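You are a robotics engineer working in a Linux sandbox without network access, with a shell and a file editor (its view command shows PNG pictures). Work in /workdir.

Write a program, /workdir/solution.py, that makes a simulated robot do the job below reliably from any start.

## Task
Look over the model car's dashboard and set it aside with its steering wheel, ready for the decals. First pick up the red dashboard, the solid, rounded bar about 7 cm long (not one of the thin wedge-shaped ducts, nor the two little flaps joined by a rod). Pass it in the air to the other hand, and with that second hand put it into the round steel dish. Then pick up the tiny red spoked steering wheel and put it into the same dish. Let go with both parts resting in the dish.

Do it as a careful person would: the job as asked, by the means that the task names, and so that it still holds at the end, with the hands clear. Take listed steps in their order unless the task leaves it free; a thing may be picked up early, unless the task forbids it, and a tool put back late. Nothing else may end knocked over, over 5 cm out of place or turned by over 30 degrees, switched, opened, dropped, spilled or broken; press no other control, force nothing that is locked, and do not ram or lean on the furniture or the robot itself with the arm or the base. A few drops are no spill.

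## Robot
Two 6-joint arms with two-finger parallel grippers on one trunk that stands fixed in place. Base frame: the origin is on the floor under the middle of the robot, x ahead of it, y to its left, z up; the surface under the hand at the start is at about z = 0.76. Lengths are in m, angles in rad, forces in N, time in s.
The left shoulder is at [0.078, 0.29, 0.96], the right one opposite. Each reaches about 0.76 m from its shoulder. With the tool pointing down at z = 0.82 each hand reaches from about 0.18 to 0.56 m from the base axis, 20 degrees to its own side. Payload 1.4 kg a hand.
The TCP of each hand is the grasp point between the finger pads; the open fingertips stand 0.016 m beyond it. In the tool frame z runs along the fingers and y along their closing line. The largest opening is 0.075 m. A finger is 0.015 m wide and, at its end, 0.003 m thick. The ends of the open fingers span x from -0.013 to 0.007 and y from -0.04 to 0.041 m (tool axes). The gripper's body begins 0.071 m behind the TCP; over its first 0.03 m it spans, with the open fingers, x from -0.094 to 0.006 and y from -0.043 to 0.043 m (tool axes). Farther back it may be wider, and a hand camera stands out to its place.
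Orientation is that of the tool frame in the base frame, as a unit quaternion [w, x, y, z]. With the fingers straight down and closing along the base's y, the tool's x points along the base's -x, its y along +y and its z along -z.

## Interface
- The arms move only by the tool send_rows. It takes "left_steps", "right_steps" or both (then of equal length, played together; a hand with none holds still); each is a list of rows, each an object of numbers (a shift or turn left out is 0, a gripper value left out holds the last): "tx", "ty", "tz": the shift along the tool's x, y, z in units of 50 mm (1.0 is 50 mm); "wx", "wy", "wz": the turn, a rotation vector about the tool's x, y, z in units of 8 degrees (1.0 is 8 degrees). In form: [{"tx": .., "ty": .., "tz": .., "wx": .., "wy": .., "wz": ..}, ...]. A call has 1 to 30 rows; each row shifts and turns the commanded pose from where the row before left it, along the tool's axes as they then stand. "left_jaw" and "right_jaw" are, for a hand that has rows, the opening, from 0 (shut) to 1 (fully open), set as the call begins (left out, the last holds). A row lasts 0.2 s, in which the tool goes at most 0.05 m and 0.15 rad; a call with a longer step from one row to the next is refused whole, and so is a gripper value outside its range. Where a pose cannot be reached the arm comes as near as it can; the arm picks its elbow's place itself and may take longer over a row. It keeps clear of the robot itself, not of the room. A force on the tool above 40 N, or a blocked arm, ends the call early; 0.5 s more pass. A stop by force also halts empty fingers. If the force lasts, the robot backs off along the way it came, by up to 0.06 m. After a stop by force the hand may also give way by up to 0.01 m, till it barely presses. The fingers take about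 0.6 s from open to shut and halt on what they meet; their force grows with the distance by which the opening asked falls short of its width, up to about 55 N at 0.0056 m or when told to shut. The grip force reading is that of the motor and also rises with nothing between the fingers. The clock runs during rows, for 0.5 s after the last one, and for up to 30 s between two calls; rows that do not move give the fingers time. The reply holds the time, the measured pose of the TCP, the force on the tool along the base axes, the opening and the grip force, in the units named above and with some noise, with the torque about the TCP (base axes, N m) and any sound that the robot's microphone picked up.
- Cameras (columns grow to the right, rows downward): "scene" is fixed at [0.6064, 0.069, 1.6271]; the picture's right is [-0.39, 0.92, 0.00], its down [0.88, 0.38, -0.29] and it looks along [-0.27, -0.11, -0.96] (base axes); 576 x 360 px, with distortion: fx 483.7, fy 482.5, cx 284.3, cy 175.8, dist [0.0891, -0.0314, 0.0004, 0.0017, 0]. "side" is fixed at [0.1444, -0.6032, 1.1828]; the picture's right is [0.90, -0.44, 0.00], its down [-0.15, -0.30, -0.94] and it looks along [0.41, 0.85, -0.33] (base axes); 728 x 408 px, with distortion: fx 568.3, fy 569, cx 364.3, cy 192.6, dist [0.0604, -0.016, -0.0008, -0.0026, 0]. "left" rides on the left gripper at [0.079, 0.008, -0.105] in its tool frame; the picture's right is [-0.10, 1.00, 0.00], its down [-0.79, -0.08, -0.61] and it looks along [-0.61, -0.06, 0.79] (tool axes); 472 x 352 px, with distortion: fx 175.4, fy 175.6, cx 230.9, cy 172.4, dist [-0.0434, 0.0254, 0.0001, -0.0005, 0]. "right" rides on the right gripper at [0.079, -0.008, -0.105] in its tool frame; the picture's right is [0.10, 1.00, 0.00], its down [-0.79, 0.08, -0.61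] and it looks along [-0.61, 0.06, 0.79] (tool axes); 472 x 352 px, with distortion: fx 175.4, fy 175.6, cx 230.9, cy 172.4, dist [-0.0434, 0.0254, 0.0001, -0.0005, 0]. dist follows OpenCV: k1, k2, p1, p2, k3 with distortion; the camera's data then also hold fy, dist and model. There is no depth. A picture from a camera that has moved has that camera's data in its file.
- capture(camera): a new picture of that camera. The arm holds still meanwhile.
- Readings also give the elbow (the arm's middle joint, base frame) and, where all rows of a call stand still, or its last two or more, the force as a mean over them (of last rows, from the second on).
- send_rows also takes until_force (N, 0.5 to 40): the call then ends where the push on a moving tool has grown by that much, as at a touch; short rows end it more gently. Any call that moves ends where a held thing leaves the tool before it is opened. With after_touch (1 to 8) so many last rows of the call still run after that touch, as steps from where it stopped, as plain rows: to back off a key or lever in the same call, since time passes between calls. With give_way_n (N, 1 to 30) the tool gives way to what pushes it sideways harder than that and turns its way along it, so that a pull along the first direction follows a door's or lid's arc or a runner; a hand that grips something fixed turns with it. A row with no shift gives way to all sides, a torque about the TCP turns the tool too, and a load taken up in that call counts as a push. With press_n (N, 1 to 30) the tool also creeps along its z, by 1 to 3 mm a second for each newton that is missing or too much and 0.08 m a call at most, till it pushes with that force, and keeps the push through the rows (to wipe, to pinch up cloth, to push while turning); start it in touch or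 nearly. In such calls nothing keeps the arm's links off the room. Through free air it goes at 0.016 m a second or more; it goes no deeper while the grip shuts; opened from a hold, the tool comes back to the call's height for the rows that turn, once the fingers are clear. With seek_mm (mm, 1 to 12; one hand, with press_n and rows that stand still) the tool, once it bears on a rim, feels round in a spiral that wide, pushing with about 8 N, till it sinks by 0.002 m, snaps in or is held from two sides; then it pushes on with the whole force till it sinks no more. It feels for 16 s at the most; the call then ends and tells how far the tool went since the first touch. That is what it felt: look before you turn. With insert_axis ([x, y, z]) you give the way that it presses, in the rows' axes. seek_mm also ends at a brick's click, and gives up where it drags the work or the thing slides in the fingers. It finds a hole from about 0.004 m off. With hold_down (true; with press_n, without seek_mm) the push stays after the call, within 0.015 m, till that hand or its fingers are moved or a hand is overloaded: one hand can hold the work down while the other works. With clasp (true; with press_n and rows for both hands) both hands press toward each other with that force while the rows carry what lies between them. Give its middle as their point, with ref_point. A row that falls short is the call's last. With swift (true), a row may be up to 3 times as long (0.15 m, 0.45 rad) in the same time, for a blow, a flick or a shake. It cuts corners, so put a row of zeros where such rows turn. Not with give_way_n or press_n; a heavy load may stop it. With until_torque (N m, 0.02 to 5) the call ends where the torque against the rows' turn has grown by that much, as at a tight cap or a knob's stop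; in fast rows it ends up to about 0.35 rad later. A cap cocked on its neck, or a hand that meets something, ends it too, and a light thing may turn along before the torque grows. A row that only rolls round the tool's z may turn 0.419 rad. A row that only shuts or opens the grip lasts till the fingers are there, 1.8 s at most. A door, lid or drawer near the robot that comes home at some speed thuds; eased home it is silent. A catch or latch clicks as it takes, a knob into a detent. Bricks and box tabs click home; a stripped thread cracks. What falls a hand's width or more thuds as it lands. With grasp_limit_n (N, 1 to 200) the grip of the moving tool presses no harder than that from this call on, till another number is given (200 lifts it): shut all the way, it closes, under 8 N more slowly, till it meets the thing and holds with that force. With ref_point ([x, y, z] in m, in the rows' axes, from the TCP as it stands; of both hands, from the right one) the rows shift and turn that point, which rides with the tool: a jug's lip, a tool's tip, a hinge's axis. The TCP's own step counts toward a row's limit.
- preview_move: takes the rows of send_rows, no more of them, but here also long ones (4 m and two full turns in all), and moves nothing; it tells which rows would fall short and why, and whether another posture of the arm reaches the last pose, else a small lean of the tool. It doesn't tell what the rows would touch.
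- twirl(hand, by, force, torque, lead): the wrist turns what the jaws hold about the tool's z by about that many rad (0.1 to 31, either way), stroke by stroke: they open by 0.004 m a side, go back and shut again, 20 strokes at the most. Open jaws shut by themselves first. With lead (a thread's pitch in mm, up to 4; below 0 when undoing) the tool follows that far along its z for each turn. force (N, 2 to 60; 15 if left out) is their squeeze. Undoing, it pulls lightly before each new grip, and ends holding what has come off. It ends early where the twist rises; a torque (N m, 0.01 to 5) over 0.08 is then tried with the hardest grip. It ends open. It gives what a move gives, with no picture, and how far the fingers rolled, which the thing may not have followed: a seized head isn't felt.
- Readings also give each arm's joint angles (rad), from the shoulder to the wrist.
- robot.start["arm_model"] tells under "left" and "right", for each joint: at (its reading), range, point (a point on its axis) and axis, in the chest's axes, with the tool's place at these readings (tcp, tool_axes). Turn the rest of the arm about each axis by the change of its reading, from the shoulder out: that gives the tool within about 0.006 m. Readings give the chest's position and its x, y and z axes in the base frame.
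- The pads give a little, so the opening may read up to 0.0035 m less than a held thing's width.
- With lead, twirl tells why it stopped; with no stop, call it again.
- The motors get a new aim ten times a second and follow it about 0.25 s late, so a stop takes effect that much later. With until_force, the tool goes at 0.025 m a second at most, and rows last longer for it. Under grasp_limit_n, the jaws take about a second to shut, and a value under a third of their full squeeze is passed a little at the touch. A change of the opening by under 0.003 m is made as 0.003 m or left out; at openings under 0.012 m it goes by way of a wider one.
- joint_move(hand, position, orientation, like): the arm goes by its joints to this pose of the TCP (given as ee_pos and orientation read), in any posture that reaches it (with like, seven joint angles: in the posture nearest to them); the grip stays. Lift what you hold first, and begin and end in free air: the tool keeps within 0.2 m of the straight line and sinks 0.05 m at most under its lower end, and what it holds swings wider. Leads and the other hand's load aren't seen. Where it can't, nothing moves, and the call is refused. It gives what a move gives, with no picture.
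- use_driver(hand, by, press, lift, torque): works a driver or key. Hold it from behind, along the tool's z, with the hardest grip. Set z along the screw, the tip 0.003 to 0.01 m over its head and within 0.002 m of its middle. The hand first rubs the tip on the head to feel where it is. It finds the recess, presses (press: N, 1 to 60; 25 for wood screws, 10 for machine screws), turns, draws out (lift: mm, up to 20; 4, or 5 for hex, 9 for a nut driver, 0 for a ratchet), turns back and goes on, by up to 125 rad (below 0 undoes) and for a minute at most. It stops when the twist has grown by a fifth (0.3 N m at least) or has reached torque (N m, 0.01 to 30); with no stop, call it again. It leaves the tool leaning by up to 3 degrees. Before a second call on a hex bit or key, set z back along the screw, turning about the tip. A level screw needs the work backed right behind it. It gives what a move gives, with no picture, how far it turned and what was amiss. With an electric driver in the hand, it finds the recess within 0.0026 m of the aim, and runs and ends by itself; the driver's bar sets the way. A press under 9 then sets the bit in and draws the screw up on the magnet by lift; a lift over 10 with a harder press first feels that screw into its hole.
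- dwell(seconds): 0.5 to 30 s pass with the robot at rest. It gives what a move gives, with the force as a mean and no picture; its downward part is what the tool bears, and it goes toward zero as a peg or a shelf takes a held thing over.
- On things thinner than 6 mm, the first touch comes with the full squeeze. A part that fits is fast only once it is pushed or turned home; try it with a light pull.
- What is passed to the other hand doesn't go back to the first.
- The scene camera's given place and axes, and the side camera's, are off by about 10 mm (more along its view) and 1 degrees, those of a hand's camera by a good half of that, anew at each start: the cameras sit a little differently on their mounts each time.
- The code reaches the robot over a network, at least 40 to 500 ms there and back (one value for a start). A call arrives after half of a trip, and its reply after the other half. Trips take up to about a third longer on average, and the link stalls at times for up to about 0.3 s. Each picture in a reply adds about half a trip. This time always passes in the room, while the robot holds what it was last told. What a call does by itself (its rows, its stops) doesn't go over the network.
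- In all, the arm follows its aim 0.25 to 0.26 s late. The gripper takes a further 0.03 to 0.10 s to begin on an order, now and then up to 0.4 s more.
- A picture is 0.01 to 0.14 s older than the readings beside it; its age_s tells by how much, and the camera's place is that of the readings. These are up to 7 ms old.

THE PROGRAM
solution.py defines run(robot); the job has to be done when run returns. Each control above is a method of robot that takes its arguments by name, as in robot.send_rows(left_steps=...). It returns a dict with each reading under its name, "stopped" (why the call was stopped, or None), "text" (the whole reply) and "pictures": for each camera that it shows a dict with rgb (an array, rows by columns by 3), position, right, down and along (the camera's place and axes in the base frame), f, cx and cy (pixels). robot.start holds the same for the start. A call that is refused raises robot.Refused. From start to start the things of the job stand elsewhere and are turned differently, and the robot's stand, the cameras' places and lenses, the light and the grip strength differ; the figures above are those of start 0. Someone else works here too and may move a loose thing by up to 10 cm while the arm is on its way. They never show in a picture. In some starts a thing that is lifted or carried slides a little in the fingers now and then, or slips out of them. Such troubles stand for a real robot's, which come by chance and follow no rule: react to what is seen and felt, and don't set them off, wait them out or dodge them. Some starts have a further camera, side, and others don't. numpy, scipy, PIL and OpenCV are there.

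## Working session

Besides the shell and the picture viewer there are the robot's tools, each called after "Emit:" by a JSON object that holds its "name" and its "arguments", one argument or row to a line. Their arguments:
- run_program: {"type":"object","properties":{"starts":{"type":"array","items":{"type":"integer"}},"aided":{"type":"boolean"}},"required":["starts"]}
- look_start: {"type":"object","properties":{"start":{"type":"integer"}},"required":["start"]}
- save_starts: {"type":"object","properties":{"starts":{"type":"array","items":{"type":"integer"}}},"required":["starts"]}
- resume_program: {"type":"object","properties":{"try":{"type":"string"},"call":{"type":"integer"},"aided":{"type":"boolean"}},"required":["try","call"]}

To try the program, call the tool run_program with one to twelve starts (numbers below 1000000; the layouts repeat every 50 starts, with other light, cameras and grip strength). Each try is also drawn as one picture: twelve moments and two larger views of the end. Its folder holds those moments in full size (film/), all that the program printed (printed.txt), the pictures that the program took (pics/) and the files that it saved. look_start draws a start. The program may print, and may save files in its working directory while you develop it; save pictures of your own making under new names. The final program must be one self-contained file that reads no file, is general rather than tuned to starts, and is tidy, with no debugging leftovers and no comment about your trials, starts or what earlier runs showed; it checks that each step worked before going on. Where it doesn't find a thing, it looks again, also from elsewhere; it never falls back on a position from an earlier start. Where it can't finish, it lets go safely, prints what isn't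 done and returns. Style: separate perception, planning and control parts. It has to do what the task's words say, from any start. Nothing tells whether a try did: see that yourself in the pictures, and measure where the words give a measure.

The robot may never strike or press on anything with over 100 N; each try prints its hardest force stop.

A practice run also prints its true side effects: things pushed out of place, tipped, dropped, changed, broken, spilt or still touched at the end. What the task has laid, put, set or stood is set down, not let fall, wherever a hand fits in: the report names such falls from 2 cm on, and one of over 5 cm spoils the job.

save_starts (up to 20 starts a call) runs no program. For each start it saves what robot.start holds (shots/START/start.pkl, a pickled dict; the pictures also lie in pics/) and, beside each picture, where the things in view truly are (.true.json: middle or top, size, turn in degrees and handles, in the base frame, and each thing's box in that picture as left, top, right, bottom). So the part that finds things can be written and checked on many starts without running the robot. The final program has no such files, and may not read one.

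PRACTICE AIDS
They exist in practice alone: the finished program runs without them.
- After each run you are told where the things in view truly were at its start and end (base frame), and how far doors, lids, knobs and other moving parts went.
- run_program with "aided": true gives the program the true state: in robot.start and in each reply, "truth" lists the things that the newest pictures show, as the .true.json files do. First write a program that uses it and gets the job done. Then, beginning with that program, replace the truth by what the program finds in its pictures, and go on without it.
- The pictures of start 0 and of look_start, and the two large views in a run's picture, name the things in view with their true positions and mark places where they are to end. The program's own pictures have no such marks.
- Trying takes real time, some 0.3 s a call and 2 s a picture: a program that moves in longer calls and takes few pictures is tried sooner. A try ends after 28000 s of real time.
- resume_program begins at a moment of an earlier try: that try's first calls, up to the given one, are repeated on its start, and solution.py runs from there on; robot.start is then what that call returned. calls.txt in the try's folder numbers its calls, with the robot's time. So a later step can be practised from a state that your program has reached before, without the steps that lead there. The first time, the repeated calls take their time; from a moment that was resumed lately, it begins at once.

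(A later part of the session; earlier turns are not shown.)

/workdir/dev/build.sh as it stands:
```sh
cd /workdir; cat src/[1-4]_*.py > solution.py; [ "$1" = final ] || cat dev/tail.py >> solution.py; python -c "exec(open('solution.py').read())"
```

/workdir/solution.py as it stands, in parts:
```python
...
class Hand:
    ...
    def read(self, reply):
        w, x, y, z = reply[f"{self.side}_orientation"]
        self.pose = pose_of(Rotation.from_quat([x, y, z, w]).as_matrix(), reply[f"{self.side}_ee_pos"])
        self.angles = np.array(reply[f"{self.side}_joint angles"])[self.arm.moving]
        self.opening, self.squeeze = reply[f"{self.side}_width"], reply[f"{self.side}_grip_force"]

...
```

```bash
cd /workdir && head -c 29000 src/4_control.py
```

```text
# --------------------------------------------------------------------------------------------
# Control
# --------------------------------------------------------------------------------------------

def take_view(robot, camera):
    return View(robot.capture(camera=camera)["pictures"][camera])


def small_steps(poses):
    """The way through a series of poses, in steps short enough for one row each."""
    steps, reached = [], poses[0]
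    for pose in poses[1:]:
        way = inv(reached) @ pose
        pieces = int(max(norm(way[:3, 3]) / 0.045, norm(rotation_vector(way)) / 0.14)) + 1
        steps += [shift(*way[:3, 3] / pieces) @ turn(*rotation_vector(way) / pieces)] * pieces
        reached = reached @ np.linalg.matrix_power(steps[-1], pieces)
    return steps


class Hand:
    """Moves one arm and its gripper, and looks through its camera."""

    def __init__(self, robot, side):
        self.robot, self.side = robot, side
        self.outward = 1 if side == "left" else -1
        self.arm = Arm(robot.start, side)
        self.read(robot.start)
        self.aim = self.pose
        self.first_shot = View(robot.start["pictures"][side]), self.opening
        self.stated_mount = inv(self.pose) @ self.first_shot[0].pose
        self.load = self.mount = None

    def read(self, reply):
        w, x, y, z = reply[f"{self.side}_orientation"]
        self.pose = pose_of(Rotation.from_quat([x, y, z, w]).as_matrix(), reply[f"{self.side}_ee_pos"])
        self.angles = np.array(reply[f"{self.side}_joint angles"])[self.arm.moving]
        self.opening, self.squeeze = reply[f"{self.side}_width"], reply[f"{self.side}_grip_force"]

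    def calibrate(self):
        """Find how the camera truly sits, from the fingers at two openings."""
        self.set_opening(0.025)
        shots = self.first_shot, (take_view(self.robot, self.side), self.opening)
        mount, quality = calibrate_mount(self.stated_mount, shots)
        self.mount = mount if quality > 0.5 else self.stated_mount

    def look(self):
        view = take_view(self.robot, self.side)
        self.pose = view.pose @ inv(self.stated_mount)
        return view.ride_on(self.pose, self.mount, self.opening)

    def send(self, steps, **options):
        """Play steps, each a small pose in the frame of the one before."""
        rows = [dict(zip(("tx", "ty", "tz", "wx", "wy", "wz"),
                         np.append(step[:3, 3] / 0.05, rotation_vector(step) / (8 * DEG)).tolist())) for step in steps]
        try:
            reply = self.robot.send_rows(**{f"{self.side}_steps": rows}, **options)
        except self.robot.Refused as refusal:
            raise Setback(f"a move was refused: {refusal}") from refusal
        self.read(reply)
        if reply["stopped"] or "out of reach" in reply["text"]:
            self.aim = self.pose
            raise Setback(reply["stopped"] or "a move fell short")
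        for step in steps:
            self.aim = self.aim @ step

    def follow(self, poses):
        """Lead the aim through a series of poses, and let the arm come to rest."""
        steps = small_steps([self.aim, *poses])
        for first in range(0, len(steps), 27):
            self.send(steps[first:first + 27] + [STILL] * 3)

    def step_to(self, target):
        """Go straight to a pose, aiming each moving joint ahead by what friction holds it back."""
        present, aimed = self.arm.solve(np.array([self.pose, self.aim]), np.array([self.angles] * 2))[0]
        path, lead = self.arm.path(present, target), aimed - present
        drift = np.clip(lead - np.clip(lead, -JOINT_LAG - DEG, JOINT_LAG + DEG), -2 * DEG, 2 * DEG)
        aims = []
        for change, angles in zip(np.diff(path, axis=0), path[1:]):
            lead = lead + (drift + np.sign(change) * JOINT_LAG - lead) * np.minimum(np.abs(change) / (2 * DEG), 1)
            aims.append(np.clip(angles + lead, *self.arm.limits.T))
        self.follow(self.arm.forward(np.array(aims))[0])
        lag = inv(self.pose) @ self.aim
        if norm(lag[:3, 3]) > 0.04 or norm(rotation_vector(lag)) > 8 * DEG:
            self.follow([self.pose])
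            raise Setback("something held the arm back")

    def move(self, target, tolerance=0.003):
        """Go straight to a pose and take up what friction and sag leave."""
        for _ in range(4):
            self.step_to(target)
            if norm((target - self.pose)[:3, 3]) < tolerance:
                break

    def lowest(self, pose):
        """Height of the lowest point of the fingers and their load, were the tool at this pose."""
        points = [*fingertip_points(self.opening), *(self.load.points() if self.load else [])]
        return apply(pose, points)[:, 2].min()

    def rise(self, height):
        """Go straight up, if need be, till the fingers and their load are so high over the table."""
        short = TABLE_Z + height - self.lowest(self.pose)
        if short > 0.004:
            self.move(shift(z=short) @ self.pose, 0.005)

    def travel(self, target, tolerance=0.003):
        """Go to a pose over what lies on the table."""
        if not close_to(self.pose, target, 0.015, 20 * DEG):
            self.rise(CARRY_HEIGHT)
        self.move(target, tolerance)

    def creep(self, target, direction, beyond=0.0):
        """Go to a pose, or up to `beyond` it, in small steps along a direction. True if it touches on the way.

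        A touch shows as the arm no longer following. Friction stalls it too, so it is pushed further
        before that is believed at the outset or far from the target.
        """
        travelled = pushed = ahead = 0.0
        while pushed < (0.008 if travelled > 0.003 and ahead < 0.007 else 0.018):
            ahead = (target - self.pose)[:3, 3] @ direction
            if ahead + beyond < 0.0008:
                return False
            step, before = np.clip(ahead + beyond, 0.0015, 0.003), self.pose
            aside = 0 if pushed else 0.6 * ((target - before)[:3, 3] - ahead * direction)
            self.step_to(shift(*(step * direction + aside)) @ before)
            progress = (self.pose - before)[:3, 3] @ direction
            travelled += progress
            pushed = pushed + step - progress if progress < 0.35 * step else 0.0
        self.step_to(shift(*((0.004 - pushed) * direction)) @ self.pose)
        return True

    def touch_down(self, target, run_up, part):
        """Set the open fingertips on the table around a part, and give the table's height there.

        Beside the dish they come down clear of it and slide in, easing it aside.
        """
        if run_up.any():
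            self.move(shift(*run_up) @ shift(z=SLIDING_HEIGHT) @ target)
            self.move(shift(z=SLIDING_HEIGHT) @ target)
        if not self.creep(target, DOWN, beyond=0.025):
            raise Setback("the fingers did not reach the table")
        return np.min(apply(shift(*-part.centre) @ self.pose, fingertip_points(self.opening)) @ part.up) / part.up[2]

    def set_opening(self, opening, **options):
        self.send([STILL], **{f"{self.side}_jaw": float(min(opening / FULL_OPENING, 1))}, **options)

    def grip(self, load):
        """Shut the fingers on a part; the steering wheel's thin rim gets less force than the bar."""
        self.load = load
        self.set_opening(0.0, grasp_limit_n=DASHBOARD_GRIP if load.size[0] == DASHBOARD_LENGTH else WHEEL_GRIP)
        self.check_hold("the fingers shut on nothing")

    def lift(self, load, table):
        """Grip a part on the table and raise it. A light push keeps leaning fingertips down as they close."""
        self.set_opening(load.size[1] + FINGER_GAP)
        self.step_to(shift(z=-0.006) @ self.pose)
        self.grip(load)
        self.rise(CARRY_HEIGHT + table - TABLE_Z)
        self.check_hold()

    def holds(self):
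        if self.load:
            self.send([STILL] * 2)
            if self.opening < 0.002 or self.squeeze < 1.5:
                self.load = None
        return self.load is not None

    def check_hold(self, complaint="the part slipped out"):
        if not self.holds():
            raise Setback(complaint)

    def let_go(self, opening):
        self.load = None
        self.set_opening(opening)

    def draw_back(self, distance):
        self.move(self.pose @ shift(z=-distance), 0.01)

    def park(self):
        """Get out of the way; with a part in the fingers, stay low over the table."""
        x, y, z = (0.40, 0.24, TABLE_Z + CARRY_HEIGHT + TIP_Z) if self.load else (0.25, 0.42, 0.95)
        place = shift(x, y * self.outward, z) @ turn(y=np.pi)
        if not close_to(self.pose, place, 0.03, 10 * DEG):
            self.travel(place, 0.03)

    def clear_away(self):
        """Put a held part down on the table, and park."""
        if self.holds():
            self.park()
            self.creep(shift(z=-CARRY_HEIGHT) @ self.pose, DOWN, beyond=0.02)
            self.let_go(self.opening + 2 * FINGER_GAP)
        self.park()


class Job:
    """The steps of the task. Each can be begun again from wherever a setback has left things."""

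    def __init__(self, robot):
        self.robot = robot
        self.hands = [Hand(robot, "left"), Hand(robot, "right")]
        self.first = self.second = self.dish = self.hand_at_dish = None
        self.passed = self.wheel_sought = self.wheel_lifted = False
        self.contents = Contents(NO_POINTS)
        self.rim_heights = cycle(WHEEL_RIM_HEIGHTS)
        self.misses, self.strays = [], []

    def advance(self):
        """Take the step that is due."""
        for hand in self.hands:
            if hand.mount is None:
                hand.calibrate()
        self.dish = self.dish or self.search(find_dishes, "dish")
        carriers = [hand for hand in self.hands if hand.holds()]
        if carriers:
            return self.lay_in_dish(carriers[0]) if self.passed else self.hand_over()
        if self.passed:
            self.inspect_dish()
        if not self.contents.dashboard:
            self.fetch_dashboard()
        elif not self.contents.wheel:
            self.fetch_wheel()

    def undone(self):
        steps = (("passing the dashboard to the other hand", self.passed),
                 ("putting the dashboard into the dish", self.contents.dashboard),
                 ("putting the steering wheel into the dish", self.contents.wheel))
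        return [step for step, done in steps if not done]

    def overviews(self):
        """Views of the whole bench: from the fixed camera, then from the hands, then from the side."""
        for hand in self.hands:
            hand.park()
        yield take_view(self.robot, "scene")
        for hand in self.hands:
            if not hand.load:
                hand.set_opening(FULL_OPENING)
                for x, y, heading in LOOKOUTS:
                    hand.travel(shift(x, y * hand.outward, TABLE_Z + 0.13) @ turn(z=heading * hand.outward)
                                @ turn(y=np.pi - 10 * DEG), 0.01)
                    yield hand.look()
                hand.park()
        if "side" in self.robot.start["pictures"]:
            yield take_view(self.robot, "side")

    def within_reach(self, thing):
        """Whether a thing lies on the bench where a hand can get it, and not in the dish already."""
        in_dish = self.dish and norm(thing.centre - self.dish.centre) < DISH_RADIUS - 0.005
        distance = min(hand.arm.distance(thing) for hand in self.hands)
        return distance < REACH and thing.centre[0] > BENCH_NEAREST_X and not in_dish

    def search(self, finder, name):
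        """The first thing in reach that a finder sees, leaving out places where a close look found nothing."""
        for view in self.overviews():
            for thing in filter(self.within_reach, finder(view, BENCH_MIDDLE, BENCH_RADIUS, 0.001)):
                if all(norm(thing.centre - miss) > 0.005 for miss in self.misses):
                    return thing
        self.misses.clear()
        raise Setback(f"the {name} was not found")

    def make_way_for(self, hand):
        for other in self.hands:
            if other is not hand:
                other.park()

    def fetch_dashboard(self):
        part = self.search(find_dashboards, "dashboard")
        if not self.passed:
            self.first, self.second = min((self.hands, self.hands[::-1]),
                                          key=lambda pair: relay_cost(pair[0].arm, pair[1].arm, part, self.dish))
        self.pick_up(self.second if self.passed else self.first, part, find_dashboards, plan_dashboard_grasp)

    def fetch_wheel(self):
        """Which way up the wheel lies does not show, so each new attempt supposes the other."""
        finder = partial(find_wheels, rim_height=next(self.rim_heights))
        self.wheel_sought = True
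        part = self.strays[0] if self.strays else self.search(finder, "steering wheel")
        self.wheel_lifted = False
        hand = min(self.hands, key=lambda hand: wheel_cost(hand.arm, part, self.dish))
        self.pick_up(hand, part, finder, plan_wheel_grasp)
        self.wheel_lifted = True

    def recognise(self, hand, part, finder, table):
        """Find a part from above, also if it has been moved, and note what surrounds it."""
        view = hand.look()
        dish = norm(part.centre - self.dish.centre) < BESIDE_DISH and locate_dish(view, self.dish)
        if dish:
            self.dish, table = dish, dish.foot[2]
            view.hide(dish.edge)
        found = finder(view, np.append(part.centre, table), 0.07 if dish else 0.16, 0.0005, lenient=bool(dish))
        seen = nearest(filter(self.within_reach, found), part, np.inf)
        if seen is None:
            self.misses.append(part.centre)
            raise Setback("the part is not where it was seen")
        return seen, Surroundings(self.dish, table, clutter_around(view, seen, table))

    def pick_up(self, hand, part, finder, planner):
        """Close in on a part, looking again at each height, and lift it.

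        It is recognised from the greatest height; lower down, where shadows blur its shape, it is only followed.
        """
        self.leave_dish_to(hand)
        level, allowance, around = 0, np.zeros(2), Surroundings(self.dish, TABLE_Z, NO_POINTS)
        grasp = planner(hand.arm, hand.pose, part, around)
        for _ in range(14):
            if grasp is None:
                self.misses.append(part.centre)
                raise Setback("the part is out of reach")
            station = shift(*allowance) @ grasp.station(level)
            if level == 0:
                hand.travel(station)
                hand.set_opening(FULL_OPENING)
                part, around = self.recognise(hand, part, finder, around.table)
                grasp = planner(hand.arm, hand.pose, part, around)
            else:
                if level == 1:
                    hand.set_opening(grasp.opening)
                    hand.travel(station)
                else:
                    around.table = hand.touch_down(station, grasp.run_up, part)
                found = finder(hand.look(), np.append(part.centre, around.table), 0.08, 0.0005, lenient=True)
                seen = nearest(found, part, 0.025)
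                if seen is None:
                    level = 0
                    continue
                part, grasp = seen, grasp.moved_to(seen, around.table)
            if grasp is None or not close_to(hand.pose, grasp.station(level), 0.015, 20 * DEG):
                level = 0
            elif level < 2:
                level += close_to(hand.pose, shift(*allowance) @ grasp.station(1), 0.005, 10 * DEG) or level == 0
            elif np.all(np.abs((inv(hand.pose) @ grasp.pose)[:2, 3]) < (0.003, 0.005)):
                return hand.lift(grasp.load, around.table)
            else:
                level, allowance = 1, allowance + np.clip((grasp.pose - hand.pose)[:2, 3] / 2, -0.003, 0.003)
        raise Setback("the fingers could not be set around the part")

    def sight_handover(self, side, measure):
        """Look through both hands' cameras; give the second hand's goal and its hold on the bar."""
        giver, taker = self.first, self.second
        giver.check_hold()
        giver_view, taker_view = giver.look(), taker.look()
        seen = locate_other_hand(giver_view, giver.pose, giver.opening, taker_view, taker.pose, taker.opening)
        if seen is None:
            raise Setback("the hands do not see each other")
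        taker_view.ride_on(seen, taker.mount, taker.opening)
        bar = measure and measure_held_bar(giver.pose, (giver_view, taker_view))
        if bar:
            giver.load = Load(bar[0], (DASHBOARD_LENGTH, bar[1], DASHBOARD_THICKNESS))
        pose, load = plan_taking(giver.load, side)
        return taker.pose @ inv(seen) @ giver.pose @ pose, load

    def take_bar(self, side):
        """Steer the second hand's fingers around the bar's free end and shut them."""
        giver, taker = self.first, self.second
        offered = giver.pose
        goal = offered @ plan_taking(giver.load, side)[0]
        for standoff in STANDOFFS:
            taker.move(goal @ shift(z=-standoff))
            goal, load = self.sight_handover(side, measure=True)
        taker.creep(goal, goal[:3, 2])
        for _ in range(4):
            goal, load = self.sight_handover(side, measure=False)
            if norm((giver.pose - offered)[:3, 3]) > 0.009:
                raise Setback("the second hand pushed the first aside")
            miss = apply(inv(taker.pose) @ goal, (0, 0, PINCH_Z)) - (0, 0, PINCH_Z)
            if np.all(np.abs(miss) < 0.0035):
                return taker.grip(load)
            taker.move(taker.pose @ shift(*miss), 0.0015)
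        raise Setback("the second hand could not be set around the dashboard")

    def hand_over(self):
        """Pass the bar in the air. If that fails, put it down so that it can be taken with a better hold."""
        giver, taker = self.first, self.second
        try:
            pose, side = plan_handover(giver.arm, taker.arm, giver.load)
            self.make_way_for(giver)
            giver.travel(pose, 0.005)
            taker.set_opening(TAKING_OPENING)
            self.take_bar(side)
        except Setback:
            with suppress(Setback):
                taker.let_go(TAKING_OPENING)
                taker.draw_back(STANDOFFS[0])
            taker.park()
            giver.clear_away()
            raise
        try:
            giver.let_go(giver.opening + 0.016)
        finally:
            self.passed = taker.holds()
        giver.draw_back(STANDOFFS[1])
        taker.check_hold("the dashboard fell during the handover")

    def dish_lost(self, complaint):
        """Forget the dish's place, so that it is searched for again."""
        self.misses.append(self.dish.centre)
        self.dish = None
        return Setback(complaint)

    def leave_dish_to(self, hand):
        """Clear the way. Each arm misreads its place differently, so a height that the other one saw is dropped."""
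        self.make_way_for(hand)
        if hand is not self.hand_at_dish:
            self.dish, self.hand_at_dish = Dish(np.append(self.dish.centre, TABLE_Z + DISH_HEIGHT)), hand

    def sight_dish(self, hand):
        """Find the dish anew from close by, and give the view."""
        view = hand.look()
        if hand.load:
            view.hide(apply(hand.pose, hand.load.corners(0.003)))
        dish = locate_dish(view, self.dish)
        if dish is None:
            raise self.dish_lost("the dish is not where it was seen")
        self.dish = dish
        return view

    def lay_in_dish(self, hand):
        """Lower the held part into the dish beside what lies there, looking again at each height, and let go."""
        self.leave_dish_to(hand)
        level, opening = 0, hand.opening + RELEASE_GAP
        for _ in range(10):
            if level == 0:
                pose, _ = plan_release(hand.arm, hand.pose, hand.load, opening, self.dish, self.contents)
                if pose is None:
                    raise self.dish_lost("the dish is out of reach")
                from_rim = shift(*-self.dish.rim) @ pose
            target = shift(*self.dish.rim) @ from_rim
            if level < 2:
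                hand.travel(shift(z=self.dish.rim[2] + OVER_RIM[level] - hand.lowest(target)) @ target)
            else:
                hand.creep(shift(z=0.002) @ target, DOWN)
            hand.check_hold()
            self.sight_dish(hand)
            target = shift(*self.dish.rim) @ from_rim
            if not close_to(hand.pose, target, 0.015, 20 * DEG):
                level = 0
            elif level < 2:
                level += close_to(hand.pose, target, 0.005, 10 * DEG) or level == 0
            elif close_to(hand.pose, target, 0.005, 10 * DEG):
                hand.let_go(opening)
                return hand.draw_back(0.04)
            else:
                level = 1
        raise Setback("the part could not be lowered into the dish")

    def inspect_dish(self):
        """See what lies in and beside the dish; glare may hide a part, so if one is missing look a second time."""
        hand = min(self.hands, key=lambda hand: norm(hand.pose[:3, 3] - self.dish.rim))
        self.leave_dish_to(hand)
        for elsewhere in (False, True):
            pose = plan_inspection(hand.arm, hand.pose, self.dish, elsewhere)
            if pose is None:
                raise self.dish_lost("the dish is out of reach")
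            hand.travel(pose, 0.01)
            hand.set_opening(FULL_OPENING)
            view = self.sight_dish(hand)
            self.contents = survey_dish(view, self.dish)
            self.contents.wheel &= self.wheel_lifted
            self.strays = [] if self.contents.wheel else wheels_beside(view, self.dish)
            if self.contents.dashboard and (self.contents.wheel or self.strays or not self.wheel_sought):
                return

    def finish(self):
        """Leave both hands empty and clear of the bench."""
        for hand in sorted(self.hands, key=lambda hand: hand.load is not None):
            for _ in range(3):
                try:
                    hand.clear_away()
                    break
                except Setback as setback:
                    print(f"Setback: {setback}.")


def run(robot):
    job, setbacks = Job(robot), Counter()
    for _ in range(STEP_LIMIT):
        try:
            job.advance()
        except Setback as setback:
            print(f"Setback: {setback}.")
            setbacks[str(setback)] += 1
        if not job.undone() or REPEAT_LIMIT in setbacks.values():
            break
    job.finish()
    print(f"Not done: {'; '.join(job.undone())}." if job.undone() else "Both parts lie in the dish.")
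```

```bash
cd /workdir && cat dev/fault3.py && cat dev/tail.py && cp -r src dev/src_031 && sh dev/build.sh && cat dev/fault3.py >> solution.py && python -c "exec(open('solution.py').read())" && ls runs | tail -20
```

```text
_creep=Hand.creep; _lay=Job.lay_in_dish; _st={}
def _l(self,hand):
    _st['job']=self; return _lay(self,hand)
def _c(self,target,direction,beyond=0.0):
    if self.load and self.load.size[0]<.03 and 'done' not in _st:
        _st['done']=1; g=np.random.default_rng(); a=np.pi+g.uniform(-1.3,1.3); r=g.uniform(.049,.055)
        d=_st['job'].dish.centre+r*np.array([np.cos(a),np.sin(a)])-(self.pose@self.load.pose)[:2,3]
        self.move(shift(*d)@self.pose); _say('    !! injected',r,np.degrees(a)); self.let_go(.03); raise Setback('test drop beside the rim')
    return _creep(self,target,direction,beyond)
Hand.creep=_c; Job.lay_in_dish=_l


import pickle as _pk, traceback as _tb, sys as _sys
np.set_printoptions(suppress=True,linewidth=220,precision=4)
def _say(*a): print(*a,file=open('trace.txt','a'))
def _fmt(x):
    if isinstance(x,np.ndarray) and x.shape==(4,4):
        e=Rotation.from_matrix(x[:3,:3]).as_euler('ZYX',degrees=True); return f'[{(x[:3,3]*1000).round(1)} ypr{e.round(0)}]'
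    if isinstance(x,np.ndarray): return f'arr{x.shape}' if x.size>6 else str(x)
    if isinstance(x,RedPart): return f'Part({(x.centre*1000).round(1)} {np.degrees(np.arctan2(*x.axis[::-1])):.0f} L{x.length*1000:.0f} mis{x.dashboard_misfit(.3):.1f} up{np.degrees(x.up[:2]).round(1)})'
    if isinstance(x,(list,tuple)): return '('+', '.join(map(_fmt,x))+')'
    if isinstance(x,(Grasp,Load,Dish,Contents)): return type(x).__name__+_fmt(list(vars(x).values()))
    if isinstance(x,float): return f'{x:.4f}'
    return str(x)[:40]
def _wrap(f):
    def g(*a,**k):
        r=f(*a,**k); _say('   ',f.__name__,_fmt(r)); return r
    g.__name__=f.__name__
    return g
for _n in 'find_dashboards find_wheels find_dishes calibrate_mount locate_other_hand measure_held_bar plan_dashboard_grasp plan_wheel_grasp plan_handover plan_release clutter_around survey_dish locate_dish relay_cost wheel_cost wheels_beside fit_fingers slide_in_fingers'.split():
    if _n in globals(): globals()[_n]=_wrap(globals()[_n])
class _Log:
    def __init__(s,r): s.r=r; s.L=[('start',{},r.start)]; s.start=r.start; s.Refused=r.Refused
    def __getattr__(s,n):
        f=getattr(s.r,n)
        def g(**k):
            o=f(**k); s.L.append((n,k,o)); st='>'.join(x.name for x in _tb.extract_stack()[-7:-1] if x.name not in('send','_faulty','step_to','follow','advance','fetch_dashboard','fetch_wheel','hand_over','move','_run','run','<module>','main'))
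            if n=='send_rows':
                h='left' if 'left_steps' in k else 'right'; w,x,y,z=o[h+'_orientation']
                _say(len(s.L)-1,o['time'],st[-45:],h[0],len(k[h+'_steps']),_fmt(pose_of(Rotation.from_quat([x,y,z,w]).as_matrix(),o[h+'_ee_pos'])),'F',o[h+'_contact_force'],'w',round(o[h+'_width']*1000,1),'g',o[h+'_grip_force'],o['stopped'] or '',o.get('sound',''))
            else: _say(len(s.L)-1,k['camera'],[(t['name'][-9:],[round(c*1000) for c in t['centre']],t.get('yaw'),t.get('tilt')) for t in o.get('truth',[]) if t['name'] in('red dashboard','red steering wheel','steel parts dish')])
            return o
        return g
_run=run
def run(robot):
    r=_Log(robot)
    try: _run(r)
    finally: _pk.dump(r.L,open('log.pkl','wb'))
import builtins as _b
def _say(*a): _b.print(*a,file=open('trace.txt','a'))
def print(*a): _b.print(*a); _say('    !!',*a)
022_start173
022_start23
022_start52
022_start73
023_start173
023_start58
023_start64
023_start66
024_start101
024_start151
024_start152
024_start173
024_start223
024_start52
025_start101
026_start101
027_start101
028_start52
029_start52
030_start52
```

```bash
cd /workdir && tail -12 solution.py && python -c "exec(open('solution.py').read())" && ls runs | tail -3
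```

```text
def _say(*a): _b.print(*a,file=open('trace.txt','a'))
def print(*a): _b.print(*a); _say('    !!',*a)
_creep=Hand.creep; _lay=Job.lay_in_dish; _st={}
def _l(self,hand):
    _st['job']=self; return _lay(self,hand)
def _c(self,target,direction,beyond=0.0):
    if self.load and self.load.size[0]<.03 and 'done' not in _st:
        _st['done']=1; g=np.random.default_rng(); a=np.pi+g.uniform(-1.3,1.3); r=g.uniform(.049,.055)
        d=_st['job'].dish.centre+r*np.array([np.cos(a),np.sin(a)])-(self.pose@self.load.pose)[:2,3]
        self.move(shift(*d)@self.pose); _say('    !! injected',r,np.degrees(a)); self.let_go(.03); raise Setback('test drop beside the rim')
    return _creep(self,target,direction,beyond)
Hand.creep=_c; Job.lay_in_dish=_l
028_start52
029_start52
030_start52
```

Emit:
{"name": "run_program", "arguments": {
  "starts": [123,70,72,75,76,78],
  "aided": true
}}

```text
start 123: the program ran to its end; ended at 566 s after 275 calls; force stops 0; side effects: none; picture: runs/031_start123/film.png
truly, at the start (base frame, m): red dashboard middle [0.5, 0.157, 0.765], turned -162.0 degrees; steel parts dish middle [0.601, -0.007, 0.768], turned 85.0 degrees; red steering wheel middle [0.477, -0.014, 0.762], turned -154.0 degrees; grey sanding stick middle [0.565, 0.5, 0.762], turned -86.0 degrees; tweezers leaf middle [0.551, -0.2, 0.763], turned to -0.0 degrees (shut 0.0, open 4.0); steel tweezers middle [0.556, -0.2, 0.764], turned -90.0 degrees; turntable button middle [0.311, 0.89, 0.776], slid to -0.0 (shut 0.0, open 0.002)
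truly, at the end (base frame, m): red dashboard middle [0.6, -0.007, 0.772], turned 115.0 degrees; steel parts dish middle [0.604, -0.007, 0.768], turned 86.0 degrees; red steering wheel middle [0.613, -0.005, 0.766], turned 100.0 degrees; open kit box middle [0.485, -0.665, 0.784], turned 180.0 degrees; red body shell middle [0.445, -0.711, 0.782], turned -92.0 degrees; tweezers leaf middle [0.551, -0.2, 0.763], turned to -0.0 degrees (shut 0.0, open 4.0); steel tweezers middle [0.556, -0.2, 0.764], turned -90.0 degrees; rear model tyre middle [0.513, -0.687, 0.767], turned -90.0 degrees
truly, parts that move: tweezers leaf turns from 0 (shut) to 4 (open) degrees: -0 at the start, -0 to -0 on the way, -0 at the end; turntable button slides from 0 (shut) to 2 (open) mm: -0 at the start, -0 to -0 on the way, -0 at the end
Setback: test drop beside the rim.
Both parts lie in the dish.

start 70: the program ran to its end; ended at 541 s after 251 calls; force stops 0; side effects: none; picture: runs/031_start70/film.png
truly, at the start (base frame, m): red dashboard middle [0.553, 0.113, 0.765], turned 4.0 degrees; steel parts dish middle [0.629, -0.061, 0.768], turned 165.0 degrees; red steering wheel middle [0.573, -0.221, 0.762], turned 65.0 degrees; tweezers leaf middle [0.601, -0.25, 0.763], turned to -0.0 degrees (shut 0.0, open 4.0); steel tweezers middle [0.606, -0.25, 0.764], turned -90.0 degrees; grey sanding stick middle [0.615, 0.45, 0.762], turned -86.0 degrees
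truly, at the end (base frame, m): red dashboard middle [0.635, -0.064, 0.771], turned -51.0 degrees; steel parts dish middle [0.634, -0.064, 0.768], turned 166.0 degrees; red steering wheel middle [0.624, -0.086, 0.766], turned 47.0 degrees; grey sanding stick middle [0.615, 0.45, 0.762], turned -86.0 degrees; tweezers leaf middle [0.601, -0.25, 0.763], turned to -0.0 degrees (shut 0.0, open 4.0); steel tweezers middle [0.606, -0.25, 0.764], turned -90.0 degrees; red body shell middle [0.495, -0.761, 0.782], turned -92.0 degrees; open kit box middle [0.535, -0.715, 0.784], turned 180.0 degrees
truly, parts that move: tweezers leaf turns from 0 (shut) to 4 (open) degrees: -0 at the start, -0 to -0 on the way, -0 at the end
Setback: test drop beside the rim.
Both parts lie in the dish.

start 72: the program ran to its end; ended at 1229 s after 542 calls; force stops 0; side effects: none; picture: runs/031_start72/film.png
truly, at the start (base frame, m): red dashboard middle [0.385, 0.112, 0.765], turned -168.0 degrees; steel parts dish middle [0.549, -0.031, 0.768], turned -79.0 degrees; red steering wheel middle [0.426, -0.104, 0.762], turned -167.0 degrees; steel tweezers middle [0.506, -0.25, 0.764], turned -90.0 degrees; tweezers leaf middle [0.501, -0.25, 0.763], turned to -0.0 degrees (shut 0.0, open 4.0); red cabin tub middle [0.556, 0.102, 0.771], turned -70.0 degrees; red car seat middle [0.675, 0.251, 0.771], turned -150.0 degrees; grey sanding stick middle [0.515, 0.45, 0.762], turned -86.0 degrees; small clear bag middle [0.68, 0.038, 0.763]; left-hand red intake duct middle [0.697, 0.215, 0.765], turned -52.0 degrees
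truly, at the end (base frame, m): red dashboard middle [0.553, -0.029, 0.772], turned 123.0 degrees; steel parts dish middle [0.549, -0.03, 0.768], turned -79.0 degrees; red steering wheel middle [0.512, -0.058, 0.762], turned 135.0 degrees; grey sanding stick middle [0.515, 0.45, 0.762], turned -86.0 degrees; tweezers leaf middle [0.501, -0.25, 0.763], turned to -0.0 degrees (shut 0.0, open 4.0); steel tweezers middle [0.506, -0.25, 0.764], turned -90.0 degrees; open kit box middle [0.435, -0.715, 0.784], turned 180.0 degrees; red body shell middle [0.395, -0.761, 0.782], turned -92.0 degrees; clear window piece middle [0.488, -0.689, 0.767], turned -170.0 degrees; rear silver model wheel middle [0.463, -0.737, 0.767], turned -90.0 degrees; rear model tyre middle [0.463, -0.737, 0.767], turned -90.0 degrees; kit box lid middle [0.645, -0.432, 0.78], turned 0.0 degrees; front silver model wheel middle [0.505, -0.72, 0.765], turned -90.0 degrees; steel paint stirrer middle [0.582, 0.628, 0.761], turned 0.0 degrees
truly, parts that move: tweezers leaf turns from 0 (shut) to 4 (open) degrees: -0 at the start, -0 to -0 on the way, -0 at the end
Setback: test drop beside the rim.
Setback: the fingers could not be set around the part.
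Setback: the fingers could not be set around the part.
Setback: the fingers could not be set around the part.
Setback: the fingers could not be set around the part.
Setback: the fingers could not be set around the part.
Not done: putting the steering wheel into the dish.

start 75: the program ran to its end; ended at 1258 s after 568 calls; force stops 0; side effects: none; picture: runs/031_start75/film.png
truly, at the start (base frame, m): red dashboard middle [0.45, 0.188, 0.765], turned -46.0 degrees; steel parts dish middle [0.605, -0.021, 0.768], turned 173.0 degrees; red steering wheel middle [0.423, -0.07, 0.762], turned 75.0 degrees; steel tweezers middle [0.556, -0.25, 0.764], turned -90.0 degrees; tweezers leaf middle [0.551, -0.25, 0.763], turned to -0.0 degrees (shut 0.0, open 4.0); red cabin tub middle [0.606, 0.102, 0.771], turned -70.0 degrees
truly, at the end (base frame, m): red dashboard middle [0.618, -0.014, 0.771], turned -47.0 degrees; steel parts dish middle [0.618, -0.015, 0.768], turned 169.0 degrees; red steering wheel middle [0.609, -0.023, 0.766], turned -111.0 degrees; grey sanding stick middle [0.565, 0.45, 0.762], turned -86.0 degrees; tweezers leaf middle [0.551, -0.25, 0.763], turned to -0.0 degrees (shut 0.0, open 4.0); steel tweezers middle [0.556, -0.25, 0.764], turned -90.0 degrees; open kit box middle [0.485, -0.715, 0.784], turned 180.0 degrees; red body shell middle [0.445, -0.761, 0.782], turned -92.0 degrees; clear window piece middle [0.538, -0.689, 0.767], turned -170.0 degrees
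truly, parts that move: tweezers leaf turns from 0 (shut) to 4 (open) degrees: -0 at the start, -0 to -0 on the way, -0 at the end
Setback: test drop beside the rim.
Setback: the steering wheel was not found.
Setback: the part is out of reach.
Setback: the steering wheel was not found.
Setback: the fingers shut on nothing.
Setback: the part is not where it was seen.
Setback: the fingers shut on nothing.
Setback: the fingers shut on nothing.
Both parts lie in the dish.

start 76: the program ran to its end; ended at 753 s after 314 calls; force stops 0; side effects: none; picture: runs/031_start76/film.png
truly, at the start (base frame, m): red dashboard middle [0.457, 0.056, 0.765], turned -21.0 degrees; steel parts dish middle [0.552, -0.119, 0.768], turned 170.0 degrees; red steering wheel middle [0.364, -0.242, 0.762], turned -46.0 degrees; tweezers leaf middle [0.501, -0.3, 0.763], turned to -0.0 degrees (shut 0.0, open 4.0); steel tweezers middle [0.506, -0.3, 0.764], turned -90.0 degrees; grey sanding stick middle [0.515, 0.4, 0.762], turned -86.0 degrees; red cabin tub middle [0.556, 0.052, 0.771], turned -70.0 degrees; yellow cement brush middle [0.601, 0.606, 0.763], turned 3.0 degrees; turntable platter middle [0.37, 0.79, 0.789], turned to 0.0 degrees (shut 0.0, open 360.0); display turntable middle [0.359, 0.79, 0.773], turned -90.0 degrees; black chassis pan middle [0.717, -0.155, 0.77], turned -90.0 degrees; kit box lid middle [0.645, -0.482, 0.78], turned 0.0 degrees
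truly, at the end (base frame, m): red dashboard middle [0.558, -0.124, 0.775], turned -59.0 degrees; steel parts dish middle [0.551, -0.121, 0.768], turned 172.0 degrees; grey sanding stick middle [0.515, 0.4, 0.762], turned -86.0 degrees; tweezers leaf middle [0.501, -0.3, 0.763], turned to -0.0 degrees (shut 0.0, open 4.0); steel tweezers middle [0.506, -0.3, 0.764], turned -90.0 degrees; steel paint stirrer middle [0.582, 0.578, 0.761], turned 0.0 degrees; open kit box middle [0.435, -0.765, 0.784], turned 180.0 degrees; kit box lid middle [0.645, -0.482, 0.78], turned 0.0 degrees; clear window piece middle [0.488, -0.739, 0.767], turned -170.0 degrees; red body shell middle [0.395, -0.811, 0.782], turned -92.0 degrees; yellow cement brush middle [0.601, 0.606, 0.763], turned 3.0 degrees
truly, parts that move: tweezers leaf turns from 0 (shut) to 4 (open) degrees: -0 at the start, -0 to -0 on the way, -0 at the end; turntable platter turns from 0 (shut) to 360 (open) degrees: 0 at the start, 0 to 0 on the way, 0 at the end; gooseneck lamp button slides from 0 (shut) to 3 (open) mm: -0 at the start, -0 to -0 on the way, -0 at the end
Setback: test drop beside the rim.
Setback: the steering wheel was not found.
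Setback: the steering wheel was not found.
Setback: the part is not where it was seen.
Setback: the part is not where it was seen.
Setback: the part is not where it was seen.
Setback: the part is not where it was seen.
Setback: the part is not where it was seen.
Not done: putting the steering wheel into the dish.

start 78: the program ran to its end; ended at 525 s after 218 calls; force stops 0; side effects: none; picture: runs/031_start78/film.png
truly, at the start (base frame, m): red dashboard middle [0.422, 0.133, 0.765], turned 111.0 degrees; steel parts dish middle [0.584, -0.032, 0.768], turned 149.0 degrees; red steering wheel middle [0.474, -0.023, 0.762], turned 73.0 degrees; steel tweezers middle [0.556, -0.25, 0.764], turned -90.0 degrees; tweezers leaf middle [0.551, -0.25, 0.763], turned to -0.0 degrees (shut 0.0, open 4.0); red cabin tub middle [0.606, 0.102, 0.771], turned -70.0 degrees; grey sanding stick middle [0.565, 0.45, 0.762], turned -86.0 degrees; red car seat middle [0.725, 0.251, 0.771], turned -150.0 degrees
truly, at the end (base frame, m): red dashboard middle [0.587, -0.031, 0.773], turned 107.0 degrees; steel parts dish middle [0.588, -0.032, 0.768], turned 151.0 degrees; red steering wheel middle [0.544, -0.044, 0.768], turned 114.0 degrees; grey sanding stick middle [0.565, 0.45, 0.762], turned -86.0 degrees; tweezers leaf middle [0.551, -0.25, 0.763], turned to -0.0 degrees (shut 0.0, open 4.0); steel tweezers middle [0.556, -0.25, 0.764], turned -90.0 degrees; open kit box middle [0.485, -0.715, 0.784], turned 180.0 degrees; red body shell middle [0.445, -0.761, 0.782], turned -92.0 degrees; clear window piece middle [0.538, -0.689, 0.767], turned -170.0 degrees
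truly, parts that move: tweezers leaf turns from 0 (shut) to 4 (open) degrees: -0 at the start, -0 to -0 on the way, -0 at the end
Setback: test drop beside the rim.
Setback: the part is not where it was seen.
Setback: the part is not where it was seen.
Setback: the part is not where it was seen.
Setback: the part is not where it was seen.
Setback: the part is not where it was seen.
Not done: putting the steering wheel into the dish.
```

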